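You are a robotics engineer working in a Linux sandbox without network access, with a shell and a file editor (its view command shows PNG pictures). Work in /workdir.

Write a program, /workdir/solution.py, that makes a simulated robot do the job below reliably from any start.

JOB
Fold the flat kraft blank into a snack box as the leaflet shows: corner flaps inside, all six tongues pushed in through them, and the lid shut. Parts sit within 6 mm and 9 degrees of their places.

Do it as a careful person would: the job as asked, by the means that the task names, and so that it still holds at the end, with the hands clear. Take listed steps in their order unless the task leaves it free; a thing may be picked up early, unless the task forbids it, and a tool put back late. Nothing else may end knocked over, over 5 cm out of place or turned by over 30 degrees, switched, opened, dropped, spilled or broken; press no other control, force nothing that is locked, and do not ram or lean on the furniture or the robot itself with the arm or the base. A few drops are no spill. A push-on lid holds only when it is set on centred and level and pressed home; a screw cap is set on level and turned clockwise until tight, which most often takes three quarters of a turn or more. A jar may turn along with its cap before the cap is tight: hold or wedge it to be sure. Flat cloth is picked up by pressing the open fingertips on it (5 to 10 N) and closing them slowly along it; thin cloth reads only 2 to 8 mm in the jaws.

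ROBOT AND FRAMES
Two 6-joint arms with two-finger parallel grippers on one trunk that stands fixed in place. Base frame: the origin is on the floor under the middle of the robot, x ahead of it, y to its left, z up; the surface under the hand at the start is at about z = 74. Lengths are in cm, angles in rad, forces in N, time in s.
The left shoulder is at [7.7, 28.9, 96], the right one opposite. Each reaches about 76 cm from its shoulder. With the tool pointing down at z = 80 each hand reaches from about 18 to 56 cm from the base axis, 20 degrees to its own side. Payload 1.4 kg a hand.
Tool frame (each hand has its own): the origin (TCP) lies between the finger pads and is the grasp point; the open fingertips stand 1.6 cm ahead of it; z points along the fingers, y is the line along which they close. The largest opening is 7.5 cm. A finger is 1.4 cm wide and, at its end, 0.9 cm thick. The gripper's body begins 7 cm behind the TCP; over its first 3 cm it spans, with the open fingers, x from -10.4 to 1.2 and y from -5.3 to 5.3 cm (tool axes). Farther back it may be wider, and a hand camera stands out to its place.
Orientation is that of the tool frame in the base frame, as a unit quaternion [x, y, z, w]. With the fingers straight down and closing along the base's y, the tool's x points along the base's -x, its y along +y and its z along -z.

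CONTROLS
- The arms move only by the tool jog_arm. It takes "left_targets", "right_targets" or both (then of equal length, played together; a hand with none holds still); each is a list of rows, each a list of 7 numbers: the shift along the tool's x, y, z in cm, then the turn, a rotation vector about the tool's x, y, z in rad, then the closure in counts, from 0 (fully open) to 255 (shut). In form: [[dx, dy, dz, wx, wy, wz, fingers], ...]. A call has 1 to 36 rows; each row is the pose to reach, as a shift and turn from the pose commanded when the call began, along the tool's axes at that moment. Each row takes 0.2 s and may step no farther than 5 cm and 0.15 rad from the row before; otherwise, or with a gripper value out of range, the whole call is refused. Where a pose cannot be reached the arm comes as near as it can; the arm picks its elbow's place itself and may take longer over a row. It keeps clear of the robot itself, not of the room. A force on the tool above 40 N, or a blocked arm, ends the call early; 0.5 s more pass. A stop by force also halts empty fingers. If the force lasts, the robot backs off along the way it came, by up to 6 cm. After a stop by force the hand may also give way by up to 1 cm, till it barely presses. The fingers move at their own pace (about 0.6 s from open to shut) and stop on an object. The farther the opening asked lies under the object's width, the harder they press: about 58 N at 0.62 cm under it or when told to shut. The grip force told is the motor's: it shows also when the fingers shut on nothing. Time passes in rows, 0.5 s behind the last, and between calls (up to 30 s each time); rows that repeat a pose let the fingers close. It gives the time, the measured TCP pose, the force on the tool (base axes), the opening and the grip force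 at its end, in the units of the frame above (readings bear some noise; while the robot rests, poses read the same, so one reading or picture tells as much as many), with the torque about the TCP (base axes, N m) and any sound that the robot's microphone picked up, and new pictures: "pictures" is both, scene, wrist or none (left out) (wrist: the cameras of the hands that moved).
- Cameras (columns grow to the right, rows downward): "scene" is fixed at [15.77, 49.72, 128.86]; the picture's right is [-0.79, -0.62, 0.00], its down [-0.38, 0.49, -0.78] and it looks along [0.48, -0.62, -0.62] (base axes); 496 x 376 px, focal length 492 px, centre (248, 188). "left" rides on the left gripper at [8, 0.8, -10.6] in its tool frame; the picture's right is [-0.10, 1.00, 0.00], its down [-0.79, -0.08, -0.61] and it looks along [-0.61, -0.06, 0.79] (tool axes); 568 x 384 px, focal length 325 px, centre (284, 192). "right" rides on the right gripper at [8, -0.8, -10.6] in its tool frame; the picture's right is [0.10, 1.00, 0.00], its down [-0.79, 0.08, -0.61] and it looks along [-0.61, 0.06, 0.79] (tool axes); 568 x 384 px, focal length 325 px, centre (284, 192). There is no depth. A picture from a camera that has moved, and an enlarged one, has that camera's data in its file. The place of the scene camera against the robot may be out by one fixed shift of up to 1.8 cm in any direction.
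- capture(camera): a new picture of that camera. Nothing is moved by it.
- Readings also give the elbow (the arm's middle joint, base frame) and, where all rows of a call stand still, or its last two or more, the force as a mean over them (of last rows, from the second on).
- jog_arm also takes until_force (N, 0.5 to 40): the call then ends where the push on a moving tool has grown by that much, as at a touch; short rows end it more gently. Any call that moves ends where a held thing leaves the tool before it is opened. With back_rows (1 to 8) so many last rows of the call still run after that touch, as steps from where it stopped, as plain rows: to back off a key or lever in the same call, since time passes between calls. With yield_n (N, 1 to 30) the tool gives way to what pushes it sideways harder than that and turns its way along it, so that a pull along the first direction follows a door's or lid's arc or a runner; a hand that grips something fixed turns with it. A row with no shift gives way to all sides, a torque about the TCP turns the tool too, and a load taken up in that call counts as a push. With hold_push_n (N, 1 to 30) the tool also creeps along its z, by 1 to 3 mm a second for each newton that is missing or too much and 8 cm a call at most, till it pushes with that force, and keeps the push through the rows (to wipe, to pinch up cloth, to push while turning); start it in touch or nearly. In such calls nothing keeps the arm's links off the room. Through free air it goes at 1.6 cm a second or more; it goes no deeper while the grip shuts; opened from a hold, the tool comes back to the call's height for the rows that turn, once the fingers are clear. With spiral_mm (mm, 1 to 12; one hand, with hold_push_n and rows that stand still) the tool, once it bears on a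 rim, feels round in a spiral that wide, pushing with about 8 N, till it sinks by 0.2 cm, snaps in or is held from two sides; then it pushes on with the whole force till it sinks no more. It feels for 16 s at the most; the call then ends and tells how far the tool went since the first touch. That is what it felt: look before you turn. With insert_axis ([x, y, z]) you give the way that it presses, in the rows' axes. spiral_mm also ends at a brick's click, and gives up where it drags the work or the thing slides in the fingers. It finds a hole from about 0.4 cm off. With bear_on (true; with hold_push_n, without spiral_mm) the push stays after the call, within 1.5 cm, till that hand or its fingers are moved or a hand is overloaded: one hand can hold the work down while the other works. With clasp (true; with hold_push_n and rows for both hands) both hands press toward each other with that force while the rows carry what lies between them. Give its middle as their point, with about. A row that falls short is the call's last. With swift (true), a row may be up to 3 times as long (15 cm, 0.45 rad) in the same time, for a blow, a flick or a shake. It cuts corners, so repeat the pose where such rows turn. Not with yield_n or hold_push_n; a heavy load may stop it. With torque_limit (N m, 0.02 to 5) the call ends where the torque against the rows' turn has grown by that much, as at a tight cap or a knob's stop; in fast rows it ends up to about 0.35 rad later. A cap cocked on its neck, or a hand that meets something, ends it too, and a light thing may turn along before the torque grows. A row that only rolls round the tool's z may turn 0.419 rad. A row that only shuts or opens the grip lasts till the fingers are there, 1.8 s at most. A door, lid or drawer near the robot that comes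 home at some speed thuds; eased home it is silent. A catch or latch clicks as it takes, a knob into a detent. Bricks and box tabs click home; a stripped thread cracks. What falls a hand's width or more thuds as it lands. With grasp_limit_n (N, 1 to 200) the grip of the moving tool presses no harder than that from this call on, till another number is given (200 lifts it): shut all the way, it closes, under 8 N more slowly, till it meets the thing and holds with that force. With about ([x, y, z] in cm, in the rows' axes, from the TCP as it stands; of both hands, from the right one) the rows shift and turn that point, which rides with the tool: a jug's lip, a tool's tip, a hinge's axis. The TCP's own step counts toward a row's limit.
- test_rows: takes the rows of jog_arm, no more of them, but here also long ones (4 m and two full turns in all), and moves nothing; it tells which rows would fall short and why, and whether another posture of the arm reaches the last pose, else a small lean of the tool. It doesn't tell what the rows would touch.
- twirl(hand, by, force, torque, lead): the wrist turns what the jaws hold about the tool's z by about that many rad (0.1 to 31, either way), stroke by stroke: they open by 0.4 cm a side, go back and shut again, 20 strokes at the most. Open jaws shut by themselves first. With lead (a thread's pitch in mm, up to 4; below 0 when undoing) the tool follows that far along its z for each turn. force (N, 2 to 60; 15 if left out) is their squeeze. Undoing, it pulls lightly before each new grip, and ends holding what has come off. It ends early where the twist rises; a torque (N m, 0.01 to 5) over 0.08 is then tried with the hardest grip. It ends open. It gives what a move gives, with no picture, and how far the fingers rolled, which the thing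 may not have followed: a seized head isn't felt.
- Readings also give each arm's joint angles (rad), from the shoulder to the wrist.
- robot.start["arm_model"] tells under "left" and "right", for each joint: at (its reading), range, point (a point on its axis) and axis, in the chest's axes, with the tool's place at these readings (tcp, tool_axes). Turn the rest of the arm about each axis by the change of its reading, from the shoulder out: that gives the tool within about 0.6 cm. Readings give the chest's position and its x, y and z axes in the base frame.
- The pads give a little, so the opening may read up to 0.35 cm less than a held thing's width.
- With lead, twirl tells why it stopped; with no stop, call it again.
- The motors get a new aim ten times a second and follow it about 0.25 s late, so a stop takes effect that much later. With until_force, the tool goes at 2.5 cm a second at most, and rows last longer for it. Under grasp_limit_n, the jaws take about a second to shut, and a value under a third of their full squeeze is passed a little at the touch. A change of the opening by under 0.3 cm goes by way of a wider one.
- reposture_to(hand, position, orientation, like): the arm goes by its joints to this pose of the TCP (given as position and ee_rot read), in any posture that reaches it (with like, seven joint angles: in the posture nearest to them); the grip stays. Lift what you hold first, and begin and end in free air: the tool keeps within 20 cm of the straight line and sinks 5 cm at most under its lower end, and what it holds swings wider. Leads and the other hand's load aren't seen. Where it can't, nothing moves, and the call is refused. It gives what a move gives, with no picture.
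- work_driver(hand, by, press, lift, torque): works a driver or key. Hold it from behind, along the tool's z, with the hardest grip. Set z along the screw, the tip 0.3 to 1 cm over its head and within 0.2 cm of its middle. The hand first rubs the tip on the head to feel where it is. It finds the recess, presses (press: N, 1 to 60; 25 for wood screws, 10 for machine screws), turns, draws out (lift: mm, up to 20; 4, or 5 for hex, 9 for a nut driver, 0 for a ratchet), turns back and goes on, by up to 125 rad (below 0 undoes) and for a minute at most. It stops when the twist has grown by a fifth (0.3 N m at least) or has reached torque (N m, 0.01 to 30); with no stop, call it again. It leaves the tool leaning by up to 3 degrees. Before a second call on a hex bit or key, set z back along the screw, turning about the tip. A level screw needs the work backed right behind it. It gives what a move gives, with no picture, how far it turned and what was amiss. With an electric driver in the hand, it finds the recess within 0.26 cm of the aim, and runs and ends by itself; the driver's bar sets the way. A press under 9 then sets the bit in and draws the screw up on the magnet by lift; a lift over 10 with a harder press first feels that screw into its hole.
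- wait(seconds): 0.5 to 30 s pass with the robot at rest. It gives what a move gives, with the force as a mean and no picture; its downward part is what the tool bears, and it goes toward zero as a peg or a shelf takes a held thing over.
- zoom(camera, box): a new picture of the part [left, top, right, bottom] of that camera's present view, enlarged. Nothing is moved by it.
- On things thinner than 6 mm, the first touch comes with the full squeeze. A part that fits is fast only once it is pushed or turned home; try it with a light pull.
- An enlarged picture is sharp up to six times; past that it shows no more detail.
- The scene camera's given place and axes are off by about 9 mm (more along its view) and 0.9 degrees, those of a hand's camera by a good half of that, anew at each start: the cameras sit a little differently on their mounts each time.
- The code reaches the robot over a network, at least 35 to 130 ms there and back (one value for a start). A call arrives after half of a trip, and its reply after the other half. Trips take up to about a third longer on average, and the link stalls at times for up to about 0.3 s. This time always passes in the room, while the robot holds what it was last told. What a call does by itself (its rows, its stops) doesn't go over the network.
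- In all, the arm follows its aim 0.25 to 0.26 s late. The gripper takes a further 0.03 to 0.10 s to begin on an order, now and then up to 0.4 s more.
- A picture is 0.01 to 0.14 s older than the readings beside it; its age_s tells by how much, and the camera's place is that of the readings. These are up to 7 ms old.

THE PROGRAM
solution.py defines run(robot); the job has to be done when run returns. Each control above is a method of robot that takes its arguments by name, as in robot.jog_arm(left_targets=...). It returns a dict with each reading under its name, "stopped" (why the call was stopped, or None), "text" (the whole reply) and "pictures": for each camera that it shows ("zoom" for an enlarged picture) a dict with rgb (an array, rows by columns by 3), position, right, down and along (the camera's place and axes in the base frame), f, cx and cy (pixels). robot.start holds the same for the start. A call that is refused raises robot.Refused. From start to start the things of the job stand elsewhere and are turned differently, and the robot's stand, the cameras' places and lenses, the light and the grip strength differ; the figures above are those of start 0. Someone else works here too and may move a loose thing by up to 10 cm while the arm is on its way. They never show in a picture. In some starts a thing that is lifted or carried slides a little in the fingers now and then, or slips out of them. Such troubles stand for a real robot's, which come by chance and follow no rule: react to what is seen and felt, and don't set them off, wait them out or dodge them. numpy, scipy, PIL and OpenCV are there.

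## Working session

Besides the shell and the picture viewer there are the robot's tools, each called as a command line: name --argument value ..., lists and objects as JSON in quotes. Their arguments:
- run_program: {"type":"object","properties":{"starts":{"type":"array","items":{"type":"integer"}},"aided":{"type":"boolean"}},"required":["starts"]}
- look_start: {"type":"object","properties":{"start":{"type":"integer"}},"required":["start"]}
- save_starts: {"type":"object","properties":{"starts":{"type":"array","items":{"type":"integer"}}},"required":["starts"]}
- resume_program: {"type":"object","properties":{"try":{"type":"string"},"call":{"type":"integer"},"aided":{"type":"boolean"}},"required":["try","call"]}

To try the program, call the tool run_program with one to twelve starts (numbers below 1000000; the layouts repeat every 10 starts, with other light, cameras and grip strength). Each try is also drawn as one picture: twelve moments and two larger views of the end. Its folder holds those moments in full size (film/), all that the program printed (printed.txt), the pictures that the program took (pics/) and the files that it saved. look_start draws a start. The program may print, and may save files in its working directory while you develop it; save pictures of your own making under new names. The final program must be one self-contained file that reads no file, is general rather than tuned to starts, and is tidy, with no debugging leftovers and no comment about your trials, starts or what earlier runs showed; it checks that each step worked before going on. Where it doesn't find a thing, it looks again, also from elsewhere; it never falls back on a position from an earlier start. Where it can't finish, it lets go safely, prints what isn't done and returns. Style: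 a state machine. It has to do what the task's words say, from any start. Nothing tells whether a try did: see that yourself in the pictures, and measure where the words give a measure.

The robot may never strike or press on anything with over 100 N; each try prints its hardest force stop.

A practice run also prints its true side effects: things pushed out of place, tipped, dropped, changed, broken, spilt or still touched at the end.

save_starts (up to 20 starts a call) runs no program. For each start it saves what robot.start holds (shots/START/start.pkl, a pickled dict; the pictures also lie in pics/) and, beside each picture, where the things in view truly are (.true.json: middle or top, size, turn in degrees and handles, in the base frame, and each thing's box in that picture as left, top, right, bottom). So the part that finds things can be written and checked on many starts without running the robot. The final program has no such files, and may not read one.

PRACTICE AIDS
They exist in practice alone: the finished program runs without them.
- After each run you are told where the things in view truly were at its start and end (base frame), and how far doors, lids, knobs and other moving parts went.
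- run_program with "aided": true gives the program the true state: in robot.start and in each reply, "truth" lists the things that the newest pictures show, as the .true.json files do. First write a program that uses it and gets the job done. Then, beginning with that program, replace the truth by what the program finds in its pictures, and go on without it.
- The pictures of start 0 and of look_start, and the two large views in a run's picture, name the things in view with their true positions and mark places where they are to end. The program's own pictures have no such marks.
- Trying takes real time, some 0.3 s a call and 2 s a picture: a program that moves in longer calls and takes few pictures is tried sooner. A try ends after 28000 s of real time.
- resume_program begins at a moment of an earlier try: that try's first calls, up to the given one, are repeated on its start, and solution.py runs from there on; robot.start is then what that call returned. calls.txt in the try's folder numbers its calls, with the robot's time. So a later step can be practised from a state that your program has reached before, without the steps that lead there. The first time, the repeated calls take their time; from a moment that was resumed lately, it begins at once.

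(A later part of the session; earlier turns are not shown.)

```bash
cd /workdir && sed -n 1,330p src/h_work.py
```

```text
from g_plan import *  # DEV

# ---------------------------------------------------------------- strokes

MIRROR = np.diag([1.0, -1, 1])
ONE_FINGER = 2.5  # The opening at which one finger works alone.
POKE = 69  # How far a skirt's tongue is pushed in, in degrees: the table allows no more. It springs back to about 40.
# How deep a finger goes in over a wall's tongue, and how far toward the lid. After a miss the next is tried.
HOLDS = ((0.6, 0.18), (0.6, 0.3), (0.55, 0), (0.5, 0.2), (0.6, -0.15))


def held(hand, heading, dip, roll):
    """Tool axes from the left hand's heading, dip and roll in degrees; the right hand's are their mirror image."""
    R = turn(Z, heading) @ turn(Y, dip - 90) @ DOWN @ turn(Z, roll)
    return R if hand.model.side > 0 else MIRROR @ R @ MIRROR


def grid(hand, headings, dips, rolls):
    return np.array([held(hand, heading, dip, roll) for heading in headings for dip in dips for roll in rolls])


def from_above(hand):
    return grid(hand, range(-90, 1, 15), (35, 45, 55, 65, 75), range(-120, 121, 30))


def from_the_side(hand):
    """Tool axes with which to push toward the other hand, and how much each is disliked."""
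    return grid(hand, range(-90, -29, 15), (15, 25, 35), range(-120, 121, 30)), lambda R: hand.model.side * R[:, 1, 2]


def lower_finger(R):
    return -np.sign(R[2, 1])


def on_panel(name, along, inset):
    """A point of a panel: so far along its crease from the middle, and so far in from its outer edge."""
    _, point, way, (x0, x1, y0, y1) = PARTS[name]
    length = (x1 - x0) * abs(way[0]) + (y1 - y0) * abs(way[1])
    return vec(*point) + (length - inset) * vec(*way) + along * np.abs(way[::-1])


def bearing(card, name, point, **options):
    """The station at which the fingertips bear on the outside of a panel."""
    return Touch(card, card.at(name, point, -0.05), -card.frames[name].R[:, 2], without=(name,), **options)


def carry(card, name, point, **options):
    """The station at which the jaws lie on both sides of a panel. The stroke's axes are then the panel's own."""
    return Touch(card, card.at(name, point), ride=card.frames[name].R, without=(name,), **options)


def glide(start, goal, count, lead=1.8):
    """Poses of the card from start to goal, with the shift ahead of the turn."""
    return [Pose(start.toward(goal, min(1, lead * t)).p, start.toward(goal, t).R) for t in np.linspace(0, 1, count)]


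def pinch_axes(name, slants):
    """Axes, in a panel's frame, of jaws that take its outer edge, at these slants in degrees."""
    way = vec(*PARTS[name][2], 0)
    return np.array([turn(Z, slant) @ aim(-way, y=side * Z) for slant in slants for side in (1, -1)])


def slip_under(card, name, along, finger, depth=0.6):
    """Stations at which one finger comes down beside a panel's outer edge and slides under it."""
    def station(inset, height, **options):
        x, y, _ = card.at(name, on_panel(name, along, inset))
        return Touch(card, vec(x, y, TABLE + height), Z, ONE_FINGER, finger, **options)
    edge = card.at(name, on_panel(name, along, 0))[2] - TABLE
    low = max(0.08, edge - 1.3)
    return [station(-1.3, edge + 1.5), station(-1.3, low), station(depth, low, without=(name,))]


class Drag:
    """A stroke in which the jaws hold a panel and carry the card through the stations.

    A panel that lies low is first lifted from below, while the other hand pins the floor."""

    def __init__(self, hand, card, name, along, stations, axes, low):
        self.hand, self.name, self.stations, self.axes = hand, name, stations, axes
        self.lying, self.under = stations[0].ride @ axes, []
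        if low:
            finger, point = lower_finger(self.lying), on_panel(name, along, 1.0)
            self.under = slip_under(card, name, along, finger)
            self.rise = [bearing(card.folded(**{name: angle}), name, point, gap=ONE_FINGER, finger=finger)
                         for angle in (22, 30, 38)]
            self.pin_at = (-0.2 * point[0], 3)
            self.beside = [(self.under[1].pose(self.lying), ONE_FINGER), (stations[0].pose(axes), ONE_FINGER)]


class Lift:
    """A stroke in which the side of the shut fingers bears on a panel's edge, lifts it and lays the panel over.

    The cards are the states that it goes through. The hand dips along the crease, and leans outward by so many
    degrees at the panel's slopes of 25, 90, 150 and 180. From the slope `upright` on, the fingertips bear on its face."""

    def __init__(self, hand, cards, name, along, dip, leans, upright=45, inset=0.8):
        first, side, edge = cards[0], hand.model.side, on_panel(name, along, 0)
        self.out = first.pose.R @ (*PARTS[name][2], 0)
        crease = np.cross(Z, self.out)
        ahead = crease * np.sign(crease @ (1, -side, 0))
        heading = np.c_[ahead, np.cross(Z, ahead), Z]

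        def slope(card):
            way = card.frames[name].R @ (*PARTS[name][2], 0)
            return 90 + np.degrees(np.arctan2(-way @ self.out, way[2]))

        def axes(card):
            return turn(crease, np.interp(slope(card), (25, 90, 150, 180), leans)) @ heading @ held(hand, 0, dip, 0)

        def on_edge(card, away=0.0, up=0.0):
            corner = (TIP_HALF, -np.sign(axes(card)[:, 1] @ self.out) * TIP_THICK / 2, 0)
            return Touch(card, card.at(name, edge) + away * self.out + (up - below) * Z, lead=corner,
                         ride=axes(card), without=(name,))

        def on_face(card):
            point = on_panel(name, along, np.interp(slope(card), (90, 120), (0.8, inset)))
            return bearing(card, name, point, ride=axes(card))

        below = np.clip(first.at(name, edge)[2] - TABLE - 0.03, 0, 0.8)
        self.on_table = below < 0.8
        self.above, self.beside, self.begun = on_edge(first, 1.0, 2.5), on_edge(first, 1.0), on_edge(first, 0, 0.7)
        self.met = on_edge(first)
        self.rise = [on_edge(card) for card in cards if 16 < slope(card) <= upright - 20]
        self.over = [on_face(card) for card in cards if slope(card) > upright]
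        self.stations = [self.beside, on_edge(first, -1.5), self.over[0]] + self.rise[::-3] + self.over[::-3]


def tongue_jaws(hand, card, tongue, bend, slant):
    """For jaws at `bend` degrees to a tongue's panel: their frame at its root (x along the fingers' way,
    z toward the finger that lies on the panel's edge), their axes, and how high that edge is in the frame."""
    panel, root, way, _ = PARTS[tongue]
    way = vec(*way, 0)
    frame = card.folded(**{tongue: bend}).frames[tongue] @ Pose((*root, 0), np.c_[way, np.cross(Z, way), Z])
    strip = np.abs(on_panel(panel, 0, 0)[0] - root[0])
    return frame, aim(X, y=-hand.model.side * Z) @ turn(Y, -slant), strip * np.sin(np.radians(bend))


def finger_corner(axes, slant, depth):
    """Where, in the frame of a tongue, a slanting finger's corner lies when it is so deep in and in the middle."""
    short, long = depth * np.tan(np.radians(slant)), depth / np.tan(np.radians(slant))
    return depth * X + (min(long, 2 * TIP_HALF / np.cos(np.radians(slant)) - short) - short) / 2 * np.cross(axes[:, 1], X)


def tongue_clamp(hand, card, tongue, bend, hold=HOLDS[0], slant=25, gap=None, back=0.0):
    """The station at which the jaws hold the strip between a tongue's root and the panel's edge."""
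    frame, axes, edge = tongue_jaws(hand, card, tongue, bend, slant)
    corner = finger_corner(axes, slant, hold[0]) + (0, -hand.model.side * hold[1], edge / 2)
    return Touch(card, frame @ corner, gap=gap or edge + 0.1,
                 lead=(TIP_HALF, 0, back), ride=frame.R @ axes, without=(PARTS[tongue][0],))


def tongue_poke(hand, card, tongue, angle, bend=POKE, slant=25, depth=0.5, back=0.0):
    """The station at which the lower finger of the open hand, at `bend` to the panel, holds a tongue at an angle."""
    frame, axes, _ = tongue_jaws(hand, card, tongue, bend, slant)
    point = tongue_jaws(hand, card, tongue, angle, slant)[0] @ finger_corner(axes, slant, depth)
    return Touch(card, point, gap=OPEN, lead=(TIP_HALF, hand.model.side * OPEN / 2, back), ride=frame.R @ axes,
                 without=(PARTS[tongue][0],))


def tongue_rule(hand, card, tongue, bend, reach, slant=25, gap=3.0):
    """The station at which one finger lies on the panel's edge like a rule and reaches so far over the tongue."""
    frame, axes, edge = tongue_jaws(hand, card, tongue, bend, slant)
    return Touch(card, frame @ (reach, 0, edge - 0.15 - gap / 2), gap=gap, lead=(0, 0, -0.5), ride=frame.R @ axes,
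                 without=(PARTS[tongue][0],))


# ---------------------------------------------------------------- the hands at the card

class Work:
    """What the hands do at the card. With the lid toward the robot, the left hand has the card's right side."""

    def __init__(self, rig, card, things):
        """The card is as it is believed to be, and `seen` as it last was seen. `worked` holds the creases that may
        have changed, `bent` the tongues that are yet to be measured. `waver` grows with each trouble in a row,
        and lets other plans than the best have their turn."""
        self.rig, self.card, self.seen, self.things = rig, card, card, things
        self.worked, self.bent, self.waver = set(), [], 0

    def best(self, costs, scale=0.4):
        return np.argmin(costs + scale * self.waver * RANDOM.uniform(size=len(costs)))

    def hand_at(self, name):
        return self.rig.left if name[-1] == "R" else self.rig.right

    def room(self, hand, beside=None):
        """What the hand has to keep clear of, with the other hand where it is, or at some stations."""
        other = self.rig.other(hand)
        places = [(other.goal, other.gap)] if beside is None else [(other.joints_for(p), gap) for p, gap in beside]
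        return Room(hand, self.things, other, places)

    def alone(self, hand):
        return [(self.parked(self.rig.other(hand)), SHUT)]

    def choose(self, hand, touches, choices, liking=lambda R: 0, beside=None, free=False):
        """The best of some tool axes for a stroke. Where they are free and room is short, others near them are tried."""
        room = self.room(hand, beside)
        cost, worst = stroke_cost(room, touches, choices, liking)
        for spread in (0.1, 0.05) if free and worst[np.argmin(cost)] > 0 else ():
            choices = np.array([rot(RANDOM.normal(0, spread * (k > 0), 3)) @ R
                                for R in choices[np.argsort(cost)[:4]] for k in range(20)])
            cost, worst = stroke_cost(room, touches, choices, liking)
        best = self.best(cost)
        DEV.say("choose", hand, touches[0].ride @ choices[best], cost[best], worst[best])  # DEV
        if not np.isfinite(cost[best]):
            raise Trouble(f"the {hand.name} hand has no way to reach the card")
        return choices[best]

    def pick(self, hand, strokes, beside=None):
        """The best of some strokes, each given with its stations and a cost of its own."""
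        room = self.room(hand, beside)
        costs = [stroke_cost(room, stations)[0][0] + cost for _, stations, cost in strokes]
        if not np.isfinite(min(costs)):
            raise Trouble(f"the {hand.name} hand has no way to reach the card")
        DEV.say("pick", hand, strokes[np.argmin(costs)][1][0].ride, min(costs), stroke_cost(room, strokes[np.argmin(costs)][1])[1][0])  # DEV
        return strokes[self.best(costs)][0]

    def go(self, hand, pose, gap=SHUT):
        end = hand.joints_for(pose)
        if np.abs(end - hand.goal).max() > 1e-3 or gap != hand.gap:
            way = find_way(self.room(hand), hand.goal, end, max(gap, hand.gap), self.card)
            if way is None:
                raise Trouble(f"the {hand.name} hand finds no free way")
            self.rig.play({hand: hand.swing(way, gap)})
            if np.linalg.norm(hand.pose.p - pose.p) > 0.5:
                DEV.note("LAG", hand.name, hand.pose.p - pose.p, hand.checks, hand.goal)  # DEV
                self.rig.await_rest(hand)
                DEV.note("REST", hand.name, hand.pose.p - pose.p)  # DEV
            hand.check()

    def follow(self, hand, touches, axes=np.eye(3), step=1.0, rest=0):
        """Run through the stations, and take the card to be as at the last."""
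        self.rig.move(hand, *[touch.pose(axes) for touch in touches], step=step, rest=rest)
        self.card = touches[-1].card

    def parked(self, hand):
        return Pose((33, 24 * hand.model.side, 90), held(hand, -20, 75, 0))

    def overlook(self, hand):
        return Pose((41, 10 * hand.model.side, 95), held(hand, -60, 80, 0))

    def stand_aside(self, hand):
        self.go(hand, Pose((28, 36 * hand.model.side, 97), DOWN))

    def park(self, hand):
        self.go(hand, self.parked(hand))

    def withdraw(self, hand, distance=3.0):
        """Draw a hand back along its fingers, or, where the arm does not allow that, as nearly so as it can."""
        hand.push, back = np.zeros(3), -hand.target.R[:, 2]
        ways = [unit(back + share * aside) for share in (0, 0.4, 0.8, 1.6) for aside in (Z, X, -X)]
        ends = [hand.target.shifted(distance * way) for way in ways]
        self.rig.move(hand, next((end for end in ends if hand.model.joints_for(end) is not None), ends[0]), step=0.7)

    def pin(self, hand, cards, name, point, beside, force=12, choices=None, leaving=(), waiting=None):
        """Press on a panel that lies on the table, so that it stays there while the other hand works beside.

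        That hand first goes to where it is waiting. A wrist that stands over the fingertips presses hardest."""
        touches = [Touch(card, card.at(name, point, 0.03), Z) for card in cards]
        axes = self.choose(hand, touches + list(leaving), from_above(hand) if choices is None else choices,
                           lambda R: 0.04 * np.linalg.norm(R[:, :2] @ WRIST_IN_HAND, axis=1), beside, free=True)
        if waiting:
            self.park(hand)
        self.go(self.rig.other(hand), *waiting or self.alone(hand)[0])
        self.go(hand, touches[0].pose(axes).shifted(3 * Z))
        self.follow(hand, touches[:1], axes, step=0.7)
        self.rig.press(hand, -force * Z)
        return axes

    def unpin(self, hand):
        self.rig.press(hand, 0 * Z)
        self.rig.move(hand, hand.target.backed(1.5).shifted(2 * Z))

    def look_at(self, hand, point):
        nominal = held(hand, -65, 78, 0)
        touch = Touch(self.card, point, lead=hand.model.camera_in_hand() @ (0, -6, 28))
        axes = self.choose(hand, [touch], grid(hand, range(-95, -15, 15), (62, 70, 78, 86), (-15, 0, 15)),
                           lambda R: 2 * (3 - (R * nominal).sum((1, 2))))
        self.go(hand, touch.pose(axes))

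    def look_from(self, hand, eye, point):
        """Bring the camera to a place, with the fingers opened out of its way."""
        camera = hand.model.camera_in_hand()
        touch, way = Touch(self.card, eye, gap=OPEN, lead=camera.p), unit(point - eye)
        axes = self.choose(hand, [touch], grid(hand, range(-90, 91, 15), range(66, 99, 8), range(-60, 61, 20)),
                           lambda R: 6 * np.linalg.norm(way @ R @ camera.R - unit((0, -0.3, 1)), axis=1))
        self.go(hand, touch.pose(axes), OPEN)

    def vantages(self, hand, count):
        """Poses over the blank whose views tell most about the arm's model, the first from high above."""
        model, random, room = hand.model, np.random.default_rng(1), self.room(hand)
        eye, middle, found = model.camera_in_hand(), self.card.at("back", (0, 6)), []
        for _ in range(1500):
            R = held(hand, *random.uniform((-90, 30, -120), (20, 90, 120)))
            lead = eye @ (random.uniform(20, 30) * vec(0, -0.25, 1))
            pose = Pose(middle + random.uniform(-4, 4, 3) * (1, 1, 0) - R @ lead, R)
            q = model.joints_for(pose, 0.2) if (R @ eye.R)[2, 2] < -0.5 and pose.p[2] > TABLE + 6 else None
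            if q is None or q[2] < 0.6:
                continue
            if room.shortfall(q[None], pose.p[None], R[None], SHUT, np.zeros((0, 3)))[0] < -3.5:
                found.append((pose, q, model.camera_slopes(q) * CAL_SPREAD * np.repeat((10, 300), 3)[:, None]))
        known, chosen = np.eye(len(CAL_MEAN)), []
        while found and len(chosen) < count:
            gains = [np.linalg.slogdet(known + slopes.T @ slopes)[1] for _, _, slopes in found]
            chosen.append(found.pop(np.argmax(gains)))
            known += chosen[-1][2].T @ chosen[-1][2]
        poses, q = [self.overlook(hand)], hand.goal
        while chosen:
            pose, q, _ = chosen.pop(np.argmin([np.abs(item[1] - q) @ LEVERS for item in chosen]))
            poses.append(pose)
        return poses

    def survey(self, focus, doubtful=()):
        """Look at the card with both hands, about a panel's middle, and fit its state."""
        views = []
        for hand in self.rig.hands:
            self.park(hand)
        for hand in self.rig.hands:
            self.look_at(hand, self.card.corners(focus).mean(0) + 2 * hand.model.side * Y)
            views.append(self.rig.view(hand))
        if DEV.fake: return DEV.pretend(self)  # DEV
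        self.worked.update(doubtful)
        fit = recognise(self.card, views, doubtful, self.worked)
        if fit.share() < 0.85:
            fit = max(fit, recognise(self.seen, views, doubtful, self.worked), key=Fit.merit)
        DEV.fitted(self, fit)  # DEV
        if fit.share() < (0.68 if fit.card.upright() else 0.75):  # The edges inside a standing box are dim.
            raise Trouble("the card is not to be seen")
        self.card = self.seen = fit.card

    def sight(self, hand, free=()):
```

```bash
cd /workdir && sed -n 331,610p src/h_work.py
```

```text
        """The card as this hand sees it from where it is, which takes out what its arm's model misses there."""
        view = self.rig.view(hand)
        if DEV.fake: return self.card  # DEV
        believed = view.pose
        view.align(self.card, 40)

        def refine(guess):
            return Fit(guess, [view], STILL, dict.fromkeys(free, 4), (0.5, 0.5, 0.5, 2, 2, 2))

        fit = mend(refine(self.card), refine, free)
        error = fit.views[0].pose @ believed.inv()
        DEV.sighted(self, hand, fit, error, free)  # DEV
        if min(fit.share(), fit.share(free or NAMES)) < 0.7 or np.linalg.norm(error @ hand.pose.p - hand.pose.p) > 1.2:
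            raise Trouble("the card is not where it was")
        return fit.card.moved(error.inv() @ fit.card.pose)

    def plan_lift(self, hand, cards, name, along):
        lifts = [(Lift(hand, cards, name, along, dip, (-5, lean, lean, 0)), -0.01 * lean - 0.005 * dip)
                 for dip in (50, 55, 60, 70, 80) for lean in (30, 45)]
        return self.pick(hand, [(lift, lift.stations, cost) for lift, cost in lifts], self.alone(hand))

    def catch(self, hand, lift, force):
        """Bring the fingers against the panel's edge and begin to lift it. Gives how far off they met it."""
        rig = self.rig
        for down in (3, 4, 5, 4, 5) if lift.on_table else (0,):
            self.go(hand, lift.above.pose())
            rig.move(hand, lift.beside.pose(), step=0.6)
            rig.press(hand, -down * Z)
            rig.move(hand, lift.met.pose(), step=0.4)
            for share in (1, 0.5):
                rig.press(hand, -share * down * Z - (force + 0.35 * down) * lift.out)
                if (hand.pose.p - hand.target.p) @ lift.out < 0.3:
                    break
            offset = hand.pose.p - hand.target.p
            DEV.note("edge", down, offset @ lift.out, offset[2])  # DEV
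            if not lift.on_table:
                return np.zeros(3)
            if offset @ lift.out > -1:
                offset = np.clip(offset @ lift.out, -0.5, 0.3) * lift.out + np.clip(offset[2], -0.5, 0.5) * Z
                hand.push = 0.6 * Z - force * lift.out
                rig.move(hand, lift.begun.pose().shifted(offset), step=0.3)
                DEV.note("begun", (hand.pose.p - hand.target.p) @ lift.out, (hand.pose.p - hand.target.p)[2])  # DEV
                if (hand.pose.p - hand.target.p) @ lift.out > -1:
                    return offset
            rig.press(hand, 0 * Z)
            rig.move(hand, hand.target.shifted(2.5 * Z))
        raise Trouble("the fingers do not catch the card's edge")

    def lift(self, hand, lift, force):
        """Make a lifting stroke, up to where the fingertips come to bear on the panel's face."""
        offset = self.catch(hand, lift, force)
        hand.push = -0.8 * force * lift.out
        self.rig.move(hand, *[touch.pose().shifted(offset) for touch in lift.rise], lift.over[0].pose(), step=0.4)
        DEV.note("risen", (hand.pose.p - hand.target.p) @ lift.out, (hand.pose.p - hand.target.p)[2])  # DEV
        hand.push = 0 * Z

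    def fold(self, name, last, rest, base, pin_at, beside=()):
        """With its base pinned, lay a side panel or a flap over to the last angle, so that it springs back to rest."""
        hand = self.hand_at(name)
        other, before = self.rig.other(hand), self.card
        flat = before.folded(**{base: 0})
        cards = [flat.folded(**{name: angle}) for angle in np.linspace(flat.angles[name], last, 17)]
        lift = self.plan_lift(hand, cards, name, 0.4 * name.startswith("lidflap"))
        self.pin(other, [flat, cards[-1]], base, pin_at,
                 [(touch.pose(), touch.gap) for touch in lift.stations + list(beside)])
        self.lift(hand, lift, 3 * (flat.angles[name] < 45))
        self.follow(hand, lift.over[1:], step=0.8, rest=1)
        self.rig.settle(hand)
        DEV.truth("over", name); DEV.shot(self)  # DEV
        self.rig.call("wait", seconds=4)
        self.follow(hand, [touch for touch in lift.over[::-1] if touch.card.angles[name] > rest - 8])
        self.card = before.folded(**{name: rest, base: min(before.angles[base], 9)})
        self.withdraw(hand)

    def crease(self, tongue, hold, rule):
        """Bend an upright side wall's tongue in too far with the jaws, and smooth it back to its proper angle."""
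        rig, hand, wall, before = self.rig, self.hand_at(tongue), PARTS[tongue][0], self.card
        entry = np.clip(before.angles[wall] - 34, 28, 42)
        self.go(hand, tongue_clamp(hand, before, tongue, entry, hold, gap=ONE_FINGER, back=2.5).pose(), ONE_FINGER)
        rig.settle(hand)
        seen = self.sight(hand, [wall])
        pushed, upright = seen.folded(**{wall: 93}), seen.folded(**{wall: 79})
        self.follow(hand, [tongue_clamp(hand, seen, tongue, entry, hold)], step=0.4, rest=1)
        rig.settle(hand)
        DEV.truth("entered", wall, tongue, hand=hand)  # DEV
        rig.grip(hand, SHUT, grasp_limit_n=4)
        DEV.truth("gripped", wall, tongue, hand=hand)  # DEV
        self.follow(hand, [tongue_clamp(hand, pushed, tongue, 57, hold)], step=0.3, rest=8)
        DEV.truth("swept", wall, tongue, hand=hand)  # DEV
        self.follow(hand, [tongue_clamp(hand, upright, tongue, 42, hold)], step=0.3)
        DEV.truth("back", wall, tongue, hand=hand)  # DEV
        rig.move(hand, tongue_rule(hand, upright, tongue, 42, -0.3).pose(), step=0.5, gap=3.0, rest=2)
        DEV.truth("opened", wall, tongue, hand=hand)  # DEV
        self.follow(hand, [tongue_rule(hand, upright, tongue, rule, reach) for reach in (-0.3, 1.7)], step=0.4, rest=5)
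        DEV.truth("ruled", wall, tongue, hand=hand)  # DEV
        rig.grip(hand, 5.0)
        self.withdraw(hand, 4.5)
        DEV.truth("left", wall, tongue, hand=hand)  # DEV
        self.card, self.bent = before.folded(**{tongue: 65, wall: 76}), self.bent + [tongue]

    def poke(self, tongue, force=3.5):
        """Push a skirt's tongue in through the flap behind it, while the other hand holds the lip.

        The finger drags the skirt outward as it leaves, and so it then presses the skirt back."""
        rig, hand, skirt, before = self.rig, self.hand_at(tongue), PARTS[tongue][0], self.card
        holder, inward = rig.other(hand), -hand.model.side * Y
        self.go(hand, tongue_poke(hand, before.folded(**{skirt: 90}), tongue, 0, back=2.5).pose(), OPEN)
        rig.settle(hand)
        seen = self.sight(hand, [skirt, "lip"])
        if seen.angles["lip"] < 78:
            raise Trouble("the lip is not held upright")
        upright = seen.folded(**{skirt: 90})
        first = tongue_poke(hand, seen, tongue, 0).point - tongue_poke(hand, upright, tongue, 0).point
        rig.move(hand, tongue_poke(hand, upright, tongue, 0).pose().shifted(first - 0.3 * inward), step=0.4, rest=1)
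        rig.settle(hand)
        rig.press(holder, -12 * Z)
        for angle in (0, 20, 40, 55, POKE):
            touch = tongue_poke(hand, upright, tongue, angle)
            share = min(1, 0.4 + angle / 30)
            hand.push = force * share * (max(0.5, np.cos(np.radians(angle))) * inward + np.sin(np.radians(angle)) * Z)
            holder.push = -12 * Z - 0.7 * (hand.push @ inward) * inward
            rig.play({hand: hand.line([touch.pose()], 0.1), holder: [(holder.goal, SHUT)]}, 2)
            DEV.note("poke", angle, hand.pose.p - hand.target.p, holder.pose.p - holder.target.p)  # DEV
        DEV.truth("poked", "lip", skirt, tongue, "lidflap" + skirt[-1], hand=hand); DEV.shot(self)  # DEV
        rig.call("wait", seconds=2)
        hand.push, holder.push = 0 * Z, -5 * Z
        rig.play({hand: hand.line([tongue_poke(hand, upright, tongue, 45).pose()], 0.1), holder: [(holder.goal, SHUT)]}, 3)
        DEV.truth("eased", "lip", skirt, tongue, "lidflap" + skirt[-1], hand=hand)  # DEV
        self.withdraw(hand)
        DEV.truth("unpoked", "lip", skirt, tongue, "lidflap" + skirt[-1], hand=hand)  # DEV
        beside = tongue_poke(hand, upright, tongue, 0).pose().shifted(-2 * upright.pose.R[:, 1])
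        rig.move(hand, beside.backed(2), beside, step=0.5)
        rig.press(hand, 3 * inward)
        rig.call("wait", seconds=2)
        self.withdraw(hand)
        DEV.truth("smoothed", "lip", skirt, tongue, "lidflap" + skirt[-1], hand=hand)  # DEV
        self.card, self.bent = before.folded(**{tongue: 38}), self.bent + [tongue]

    def gauge(self, tongue):
        """Measure a tongue: a wall's slantwise from across the card, a skirt's from above."""
        hand, panel = self.hand_at(tongue), PARTS[tongue][0]
        if panel.startswith("skirt"):
            eye, free, most = (-3, -6 * hand.model.side, 22), (panel, "lidflap" + panel[-1], "lip"), 75
        else:
            hand, eye, free, most = self.rig.other(hand), (-12, -20 * hand.model.side, 15), (), 100
        point = self.card.at(tongue, TONGUES[tongue].mean(0))
        self.park(self.rig.other(hand))
        self.look_from(hand, point + eye, point)
        view = self.rig.close_up(hand, point, 2.5)
        if DEV.fake: return  # DEV
        DEV.store(self, view, "zoom_" + tongue)  # DEV
        self.card = self.seen = self.card.folded(**{tongue: gauge_tongue(self.card, tongue, view, free, most) - 1.5})
        DEV.gauged(self, tongue)  # DEV

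    def pinch_stroke(self, hand, cards, name, along=0.0, depth=1.0, gap=ONE_FINGER, beside=None, slants=range(-45, 46, 15)):
        stations = [carry(card, name, on_panel(name, along, depth), gap=gap) for card in cards]
        return stations, self.choose(hand, stations, pinch_axes(name, slants), beside=beside)

    def pinch(self, hand, stations, axes, force=8):
        """Take a panel's outer edge between the jaws and carry it through these stations."""
        self.go(hand, stations[0].pose(axes).backed(3.2), stations[0].gap)
        self.rig.settle(hand, 0.2)
        self.follow(hand, stations[:1], axes, 0.6)
        self.rig.grip(hand, SHUT, grasp_limit_n=force)
        self.follow(hand, stations[1:] or stations, axes, 0.8, 1)

    def let_go(self, hand):
        self.rig.grip(hand, ONE_FINGER)
        self.withdraw(hand)

    def lean_out(self, name, last, rest, base, pin_at):
        """With its base pinned, bend an upright panel back to the last angle, so that it springs forward to rest."""
        hand, before = self.hand_at(name), self.card
        cards = [before.folded(**{name: angle, base: 0}) for angle in np.linspace(before.angles[name], last, 5)]
        stations, axes = self.pinch_stroke(hand, cards, name, beside=self.alone(hand))
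        self.pin(self.rig.other(hand), cards[:1], base, pin_at, [(touch.pose(axes), touch.gap) for touch in stations[::4]])
        self.pinch(hand, *self.pinch_stroke(hand, cards, name))
        DEV.truth("leant", name)  # DEV
        self.rig.call("wait", seconds=2)
        self.let_go(hand)
        self.card = before.folded(**{name: rest})

    def squeeze(self, force):
        """Let the hands push toward each other."""
        for hand in self.rig.hands:
            hand.push = -force * hand.model.side * Y
        self.rig.play({hand: [(hand.goal, hand.gap)] for hand in self.rig.hands}, 4)

    def clasp(self, poses, force=3.0):
        """Take the box between both hands, by its side walls, and carry it through these poses."""
        rig, shut, ways = self.rig, self.card.folded(wallL=90, wallR=90), {}
        for side in SIDES:
            hand, wall = self.hand_at(side), "wall" + side
            stations = [bearing(shut.moved(pose), wall, on_panel(wall, 1.3, 1.3), ride=pose.R @ poses[0].R.T)
                        for pose in poses]
            axes = self.choose(hand, stations[::4], *from_the_side(hand), self.alone(hand))
            ways[hand] = [touch.pose(axes) for touch in stations]
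        for hand in rig.hands:
            self.park(hand)
        for hand in rig.hands:
            self.go(hand, ways[hand][0].shifted(3 * hand.model.side * Y))
        rig.play({hand: hand.line(ways[hand][:1], 0.3) for hand in rig.hands})
        DEV.truth("clasp", "floor", "front", "wallL", "wallR", "frontflapL", "frontflapR", "backflapL", "backflapR")  # DEV
        self.squeeze(force)
        DEV.truth("squeezed", "floor", "front", "wallL", "wallR", "frontflapL", "frontflapR", "backflapL", "backflapR"); DEV.shot(self)  # DEV
        rig.play({hand: [(hand.joints_for(pose), SHUT) for pose in ways[hand]] for hand in rig.hands}, 1)
        self.card = shut.moved(poses[-1])
        self.squeeze(0)
        rig.play({hand: hand.line([hand.target.shifted(3 * hand.model.side * Y)], 0.4) for hand in rig.hands})

    def crowding(self, plan):
        """How hard it is for the other hand to pin the floor while a drag's hand lifts its panel."""
        if not plan.under:
            return 0
        other = self.rig.other(plan.hand)
        touch = Touch(self.card, self.card.at("floor", plan.pin_at, 0.03), Z)
        cost, worst = stroke_cost(self.room(other, plan.beside), [touch], from_above(other))
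        return max(np.min(cost + 2 * np.maximum(worst + 0.8, 0)), 0)

    def plan_drag(self, goal):
        """The grip that slides the open card farthest toward a pose."""
        rig, card, plans = self.rig, self.card, []
        for hand, name, along in ((rig.right, "wallL", 0), (rig.left, "wallR", 0), (rig.right, "front", -4),
                                  (rig.right, "front", 0), (rig.right, "front", 4)):
            room, point = self.room(hand, self.alone(hand)), on_panel(name, along, 1.0)
            low = card.angles[name] < 45
            raised = card.folded(**{name: 50}) if low else card
            if low and card.at(name, on_panel(name, along, 0))[2] < TABLE + 1:
                continue
            stations = [carry(raised.moved(pose), name, point, gap=ONE_FINGER) for pose in glide(card.pose, goal, 19)]
            choices = pinch_axes(name, (-30, -15, 0, 15, 30))
            costs = np.maximum.accumulate([stroke_cost(room, [touch], choices)[0] for touch in stations[::2]])
            for k, axes in enumerate(choices):
                count = np.sum(costs[:, k] < 1)
                if count > 1:
                    plan = Drag(hand, card, name, along, stations[:2 * count - 1], axes, low)
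                    cost = costs[count - 1, k] - count + 0.3 * abs(k // 2 - 2)
                    cost += stroke_cost(room, plan.under, plan.lying[None])[0][0] if low else 0
                    cost += DEV.dislike.get((name, self.tries["place", None]), 0)  # DEV
                    plans.append((cost, plan))
        plans.sort(key=lambda item: item[0])
        costs = []
        for cost, plan in plans:
            if cost < min(costs, default=np.inf) + 2 * self.waver:
                costs.append(cost + self.crowding(plan))
        if not np.isfinite(costs).any():
            raise Trouble("no hand can take hold of the card")
        DEV.note("drag", *[f"{p.hand.name} {p.name} {len(p.stations)} {bool(p.under)} {min(costs):.1f}" for p in [plans[np.argmin(costs)][1]]])  # DEV
        return plans[self.best(costs, 2)][1]

    def drag(self, goal):
        """Take the open card by a panel and slide it toward a pose, as far as one grip goes. Gives that panel."""
        rig, card, plan = self.rig, self.card, self.plan_drag(goal)
        hand, other = plan.hand, rig.other(plan.hand)
        if plan.under:
            self.pin(other, [card], "floor", plan.pin_at, plan.beside, 8,
                     waiting=(plan.under[0].pose(plan.lying), ONE_FINGER))
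            self.follow(hand, plan.under[1:2], plan.lying, rest=1)
            rig.settle(hand)
            self.follow(hand, plan.under[2:] + plan.rise, plan.lying, 0.6)
            self.follow(hand, plan.stations[:1], plan.axes, 0.6, 1)
            rig.grip(hand, SHUT, grasp_limit_n=25)
            self.unpin(other)
            self.park(other)
        else:
            self.park(other)
            self.pinch(hand, plan.stations[:1], plan.axes, 25)
        self.follow(hand, plan.stations[1:], plan.axes, 1.5, 1)
        DEV.shot(self)  # DEV
        self.let_go(hand)
        self.card = card.folded(**{plan.name: 25 if plan.under else card.angles[plan.name]}).moved(self.card.pose)
        return plan.name
```

```bash
cd /workdir && grep -n -B8 -A12 "TROUBLE 451" runs/087_start123/log.txt | cut -c1-900; sed -n 449,453p runs/087_start123/calls.txt | cut -c1-300
```

```text
86-  SEEN 421 t=642 (1223, 1282) [48.7  9.3] 91.2 wallR=64(62)
87-STATE 421 check_tongue fronttongueL t=642 cpu=45
88-   gauge fronttongueL 66 21.05
89-   GAUGE fronttongueL 64.5 64.1
90-STATE 426 lean_wall wallL t=647 cpu=46
91-  SEEN 447 t=672 (1202, 1290) [48.7  8.8] 91.2 wallL=64 frontflapR=84
92-STATE 447 roll_up  t=673 cpu=48
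93-  NOTE 451 None ["right hand out of reach, approached as far as the arm can: row 5 (row 5: the arm would meet the robot's body; short by 0.3 cm and 0.017 rad)"]
94:TROUBLE 451 a move ended early: time_s: 818.5 left_position: [32.64, 23.65, 91.58] left_ee_rot: [0.182, 0.974, -0.026, 0.132] left_force: [1.3, -0.2, -0.5] left_moment: [-0.03, 0.07, -0.03] left_opening: 0.01 lef < roll_up pin press play
95-roll up: a move ended early: time_s: 818.5
96-left_position: [32.64, 23.65, 91.58]
97-left_ee_rot: [0.182, 0.974, -0.026, 0.132]
98-left_force: [1.3, -0.2, -0.5]
99-left_moment: [-0.03, 0.07, -0.03]
100-left_opening: 0.01
101-left_gripper_force: 12.4
102-left_joint angles: [0.23, -0.044, 0.0, 2.115, 0.803, 1.531, -0.133]
103-left_elbow: [6.95, 29.92, 122.72]
104-right_position: [36.79, 8.34, 74.85]
105-right_ee_rot: [0.783, -0.438, 0.164, -0.409]
106-right_force: [0.7, 0.1, 7.7]
449 815.3 s jog_arm
450 816.9 s jog_arm
451 818.5 s jog_arm
452 819.2 s jog_arm
453 820.0 s jog_arm
```

```bash
cd /workdir && cat src/d_vision.py
```

```text
from c_card import *  # DEV

# ---------------------------------------------------------------- seeing

STILL = (0, 0, 0, 0, 0, 0)
DARK = 80  # The robot is darker than this, and greyer than shaded card.


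def stated_pose(picture):
    u, _, v = np.linalg.svd(np.c_[picture["right"], picture["down"], picture["along"]])
    return Pose(picture["position"], u @ v)


class View:
    """A picture and the pose of its camera."""

    def __init__(self, picture, pose, grey=None):
        """`grey` is the robot's ratio of red to blue. A hand's camera reads it off its own gripper."""
        self.rgb, self.pose, self.prior = picture["rgb"], pose, pose
        self.f, self.centre = picture["f"], vec(picture["cx"], picture["cy"]) - 0.5
        self.size = vec(*self.rgb.shape[1::-1])
        self.tone = np.log(self.rgb.astype("f4") + 12)
        smooth = cv2.blur(self.rgb, (3, 3)).astype("f4")
        warmth = (smooth[..., 0] + 6) / (smooth[..., 2] + 6)
        robot = (smooth.max(2) < DARK) & (warmth < 1.2 * (np.median(warmth[-60:-10, 240:330]) if grey is None else grey))
        self.dark = cv2.dilate(cv2.erode(robot.astype("u1"), np.ones((3, 3))), np.ones((9, 9))) > 0
        self.fields = {}

    def project(self, points):
        """Pixels, and the points in the camera's axes."""
        seen = (points - self.pose.p) @ self.pose.R
        return self.centre + self.f * seen[..., :2] / np.maximum(seen[..., 2:], 1), seen

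    def inside(self, pixels, seen, border=3):
        return np.all((pixels > border) & (pixels < self.size - 1 - border), -1) & (seen[..., 2] > 2)

    def lines(self, card):
        """Of the card's edge points that face this camera: number, place, pixel, direction, place in the camera."""
        points, ways = card.edge_points()
        index = np.flatnonzero(~card.hides(self.pose.p, points))
        pixels, seen = self.project(points[index])
        along = self.project(points[index] + 0.05 * ways[index])[0] - pixels
        return index, points[index], pixels, along / (np.linalg.norm(along, axis=1)[:, None] + 1e-9), seen

    def read(self, image, pixels):
        return cv2.remap(image, pixels[..., 0].astype("f4"), pixels[..., 1].astype("f4"),
                         cv2.INTER_LINEAR, borderMode=cv2.BORDER_REPLICATE)

    def edge_field(self, blur):
        """The direction of the edges at each pixel, as the cosine and sine of twice its angle."""
        if blur not in self.fields:
            smooth = cv2.GaussianBlur(self.tone, (0, 0), 1.2)
            gx, gy = cv2.Sobel(smooth, cv2.CV_32F, 1, 0) / 8, cv2.Sobel(smooth, cv2.CV_32F, 0, 1) / 8
            xx, yy, xy = (gx * gx).sum(2), (gy * gy).sum(2), (gx * gy).sum(2)
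            field = np.stack([yy - xx, -2 * xy], -1) / (xx + yy + 2e-4)[..., None]
            field[self.dark] = 0
            self.fields[blur] = cv2.GaussianBlur(field, (0, 0), blur) - cv2.GaussianBlur(field, (0, 0), 5 * blur)
        return self.fields[blur]

    def agreement(self, points, ways, blur, toll):
        """How well lines through the points lie on edges of the picture. Each point in open view costs a toll."""
        pixels, seen = self.project(points)
        du, dv = np.moveaxis(self.project(points + 0.05 * ways)[0] - pixels, -1, 0)
        u, v = np.moveaxis(np.clip(pixels + 0.5, 0, self.size - 1).astype(int), -1, 0)
        field = self.edge_field(blur)[v, u]
        value = (field[..., 0] * (du * du - dv * dv) + field[..., 1] * 2 * du * dv) / (du * du + dv * dv + 1e-9)
        return ((value - toll) * (self.inside(pixels, seen) & ~self.dark[v, u])).sum(-1)

    def align(self, card, reach=60):
        """Turn and shift the camera so that the card's lines lie roughly on those of the picture."""
        half = reach // 2
        field = cv2.resize(self.edge_field(1.5), None, fx=0.5, fy=0.5, interpolation=cv2.INTER_AREA)
        shape, field = field.shape, np.pad(field, ((half, half), (half, half), (0, 0)))
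        _, _, pixels, along, seen = self.lines(card)
        angle, best = np.arctan2(along[:, 1], along[:, 0]), (-np.inf,)
        for roll in np.radians(np.arange(-7.5, 7.6, 1.5)):
            for scale in (0.94, 0.97, 1, 1.03, 1.06):
                moved = (pixels - self.centre) @ rot(Z * roll)[:2, :2].T * scale + self.centre
                ok = self.inside(moved, seen)
                cells, twice = (moved[ok] / 2).astype(int), 2 * (angle[ok] + roll)
                stencil = np.zeros(shape, "f4")
                np.add.at(stencil, (cells[:, 1], cells[:, 0]), np.c_[np.cos(twice), np.sin(twice)])
                _, score, _, (u, v) = cv2.minMaxLoc(cv2.matchTemplate(field, stencil, cv2.TM_CCORR))
                best = max(best, (score, roll, scale, 2 * (u - half), 2 * (v - half)))
        _, roll, scale, du, dv = best
        self.pose = self.pose @ Pose(R=rot(vec(dv / self.f, -du / self.f, -roll)))
        self.pose = self.prior = self.pose.backed(np.median(seen[:, 2]) * (1 / scale - 1))

    def match(self, card, reach):
        """Look across each line of the card for the picture's edge, within reach pixels."""
        lines = self.lines(card)
        index, points, pixels, along, seen = (item[self.inside(lines[2], lines[4])] for item in lines)
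        if not len(index):
            return None
        across, steps = np.c_[-along[:, 1], along[:, 0]], np.arange(-reach - 4, reach + 4.01, 0.5)
        rays = pixels[:, None] + steps[:, None] * across[:, None]
        profile = sum(self.read(self.tone, rays + k * along[:, None]) for k in (-1.5, 0, 1.5)) / 3
        dark = self.read(self.dark.astype("f4"), rays) > 0.5
        step = 2 * np.linalg.norm(gaussian_filter1d(profile, 1.6, axis=1, order=1), axis=2)
        groove = 12 * gaussian_filter1d(profile.mean(2), 2.4, axis=1, order=2)
        strength = np.where(card.free_edges()[index, None], step, groove)
        before, at, after, steps = strength[:, :-2], strength[:, 1:-1], strength[:, 2:], steps[1:-1]
        peak = (at > before) & (at >= after) & (at > 0.008) & ~dark[:, 1:-1] & (np.abs(steps) <= reach)
        trust = np.where(peak, at / (np.abs(at) + 0.03), 0)
        pick = np.arange(len(index)), (trust * np.exp(-0.85 * (steps / reach) ** 2)).argmax(1)
        bend = np.minimum(before[pick] - 2 * at[pick] + after[pick], -1e-9)
        offset = steps[pick[1]] + 0.5 * np.clip(0.5 * (before[pick] - after[pick]) / bend, -0.5, 0.5)
        slope = np.c_[across, -(across * seen[:, :2]).sum(1) / seen[:, 2]] * self.f / seen[:, 2:]
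        return dict(index=index, points=points, slope=slope @ self.pose.R.T, offset=offset, trust=trust[pick],
                    open=~dark[:, dark.shape[1] // 2], scale=self.f / seen[:, 2])


class Fit:
    """Fits the card's pose and creases, and the cameras' poses, to the edges in some views.

    Each is held to its first value within a spread: cm and degrees for poses, degrees for creases."""

    def __init__(self, card, views, pose_spread, crease_spread, view_spread, reaches=(10, 7, 5, 3, 3, 2)):
        self.prior = self.card = card.nested()
        self.views = [copy(view) for view in views]
        in_radians = vec(1, 1, 1, *np.radians([1, 1, 1]))
        spread = np.r_[vec(*pose_spread) * in_radians, np.radians([crease_spread.get(n, 0) for n in NAMES]),
                       np.tile(vec(*view_spread) * in_radians, len(views))]
        self.weight = 1 / np.maximum(spread, 1e-5) ** 2
        for reach in reaches:
            self.step(reach)
        self.matches = [view.match(self.card, 2) for view in self.views]

    def drift(self):
        def apart(now, then):
            return np.r_[now.p - then.p, rotvec(now.R @ then.R.T)]
        return np.concatenate([apart(self.card.pose, self.prior.pose),
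                               np.radians([self.card.angles[n] - self.prior.angles[n] for n in NAMES])]
                              + [apart(view.pose, view.prior) for view in self.views])

    def step(self, reach):
        card, first = self.card, 6 + len(NAMES)
        pivots, axes = (np.array([card.creases[name][k] for name in NAMES]) for k in (0, 1))
        blocks = [np.zeros((0, len(self.weight) + 3))]
        for k, view in enumerate(self.views):
            found = view.match(card, reach)
            if found is None:
                continue
            slope, points = found["slope"], found["points"]
            rows = np.zeros((len(slope), len(self.weight)))
            rows[:, :6] = np.c_[slope, np.cross(points - card.pose.p, slope)]
            rows[:, 6:first] = ((np.cross(points, slope) @ axes.T - slope @ np.cross(axes, pivots).T)
                                * MOVED_BY[EDGE_PART[found["index"]]])
            rows[:, first + 6 * k:first + 6 * k + 6] = -np.c_[slope, np.cross(points - view.pose.p, slope)]
            noise = np.hypot(max(0.35 * reach, 0.6), 0.025 * found["scale"])
            blocks.append(np.c_[rows, found["offset"], found["trust"], noise])
        table = np.vstack(blocks)
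        rows, (offset, trust, noise) = table[:, :-3], table[:, -3:].T
        drift, change = self.drift(), np.zeros(len(self.weight))
        for _ in range(5):
            weight = 0.25 * trust / (noise ** 2 + 2 * (offset - rows @ change) ** 2)
            self.information = rows.T @ (rows * weight[:, None]) + np.diag(self.weight)
            change = np.linalg.solve(self.information, rows.T @ (weight * offset) - self.weight * drift)
        self.card = Card(Pose(card.pose.p + change[:3], rot(change[3:6]) @ card.pose.R),
                         {n: card.angles[n] + np.degrees(d) for n, d in zip(NAMES, change[6:first])}).nested()
        for view, d in zip(self.views, change[first:].reshape(-1, 6)):
            view.pose = Pose(view.pose.p + d[:3], rot(d[3:]) @ view.pose.R)

    def support(self, names=NAMES):
        """How many of the edge points of these parts lie on an edge, and how many are in open view."""
        hits = shown = 0
        for found in filter(None, self.matches):
            mine = np.isin(EDGE_PART[found["index"]], [NAMES.index(name) for name in names]) & found["open"]
            hits += np.sum(mine & (found["trust"] > 0) & (np.abs(found["offset"]) < 0.8 + 0.03 * found["scale"]))
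            shown += np.sum(mine)
        return int(hits), int(shown)

    def merit(self):
        hits, shown = self.support()
        return hits - 0.6 * shown

    def share(self, names=NAMES):
        hits, shown = self.support(names)
        return hits / shown if shown else 0.0


def scan_crease(card, name, views):
    """The card with one crease at the angle that the pictures bear out best. The lid may droop over the table's edge."""
    mine = MOVED_BY[EDGE_PART, NAMES.index(name)] > 0

    def score(folded):
        points, ways = (item[mine] for item in folded.edge_points())
        shown = [~folded.hides(view.pose.p, points) for view in views]
        return sum(view.agreement(points[k], ways[k], 1.5, 0.15) for view, k in zip(views, shown))

    return max((card.folded(**{name: angle}) for angle in range(-16 * (name == "lid"), 135, 2)), key=score)


def search_table(card, views, reach, swing, count=4):
    """The likeliest places of the card within a reach in cm and a swing in degrees of where it was."""
    points, ways = card.edge_points()
    middle, steps = points.mean(0), np.arange(-reach, reach + 0.1, 0.7)
    shifts = np.stack(np.meshgrid(steps, steps, [0]), -1).reshape(-1, 3)
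    shown = [np.flatnonzero(~card.hides(view.pose.p, points))[::4] for view in views]
    turns = [hinge(middle, Z, angle) for angle in np.arange(-swing, swing + 1, 3)]
    scores = np.array([sum(view.agreement(way @ points[k] + shifts[:, None], ways[k] @ way.R.T, 4, 0.03)
                           for view, k in zip(views, shown)) for way in turns])
    peaks = np.argwhere(scores == maximum_filter(scores.reshape(len(turns), len(steps), -1), 5).reshape(scores.shape))
    peaks = peaks[np.argsort(-scores[tuple(peaks.T)])[:count]]
    return [card.moved(turns[i].shifted(shifts[j]) @ card.pose) for i, j in peaks]


def find_card(card, view, swing):
    """The card, anywhere round where it is expected, in a view whose camera is only roughly known."""
    guesses = search_table(card, [view], 18, swing)
    return max((Fit(guess, [view], (2, 2, 0, 0, 0, 6), {}, (0.7, 0.7, 1, 1, 1, 1)) for guess in guesses), key=Fit.merit)


def mend(fit, refine, doubtful, others=()):
    """Try other angles for the doubtful creases, and for those of the others that the pictures do not bear out."""
    for name in NAMES[1:]:
        hits, shown = fit.support([name])
        if name in doubtful or (name in others and shown >= 10 and hits < 0.8 * shown):
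            other = scan_crease(fit.card, name, fit.views)
            if abs(other.angles[name] - fit.card.angles[name]) > 2:
                other = refine(other)
                gain, borne_out = other.merit() - fit.merit(), other.support([name])[0] > hits
                if (gain > 0 and name in doubtful) or (gain > 8 and borne_out):
                    fit = other
    return fit


def recognise(card, views, doubtful, others):
    """Fit the card to some views, starting from how it is expected to be."""
    spread = (0.5, 0.5, 0.1, 2, 2, 3) if card.upright() else (0.5, 0.5, 0.03, 0.3, 0.3, 3)

    def refine(guess):
        return Fit(guess, views, spread, dict.fromkeys(PANELS[1:], 4), np.repeat((0.03, 0.1), 3))

    best = refine(card)
    if best.share() > 0.6:
        best = mend(best, refine, doubtful, others)
    if best.share() < 0.85:
        guesses = [best] + [refine(guess) for guess in search_table(card, views, 12, 36)]
        best = mend(max(guesses, key=Fit.merit), refine, doubtful, others)
    return best


def gauge_tongue(card, tongue, view, free, most):
    """A tongue's angle in an enlarged view of it, or 0 where nothing stands out of its opening."""
    view.align(card)
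    fit = Fit(card, [view], STILL, dict.fromkeys(free, 3), (0.3, 0.3, 0.3, 1, 1, 1), (20, 14, 10, 7, 5))
    card, view = fit.card, fit.views[0]
    outline = np.pad(TONGUES[tongue], ((0, 0), (0, 1)))
    rim = view.project(card.frames[PARTS[tongue][0]] @ outline)[0]
    view.dark = view.dark | (cv2.polylines(np.zeros(view.dark.shape, "u1"), [rim.astype("i4")], True, 1, 16) > 0)
    view.fields = {}
    ways = np.repeat(np.diff(outline, axis=0), 5, 0)
    points = np.repeat(outline[:-1], 5, 0) + ways * np.resize(np.arange(0.1, 1, 0.2), len(ways))[:, None]
    angles, scores = np.arange(10, most), []
    for angle in angles:
        folded = card.folded(**{tongue: angle})
        frame = folded.frames[tongue]
        shown = ~folded.hides(view.pose.p, frame @ points, 0)
        scores.append(view.agreement((frame @ points)[shown], ways[shown] @ frame.R.T, 3, 0.05))
    DEV.note("gauge", tongue, angles[np.argmax(scores)], max(scores))  # DEV
    return angles[np.argmax(scores)] if max(scores) > 4 else 0
```

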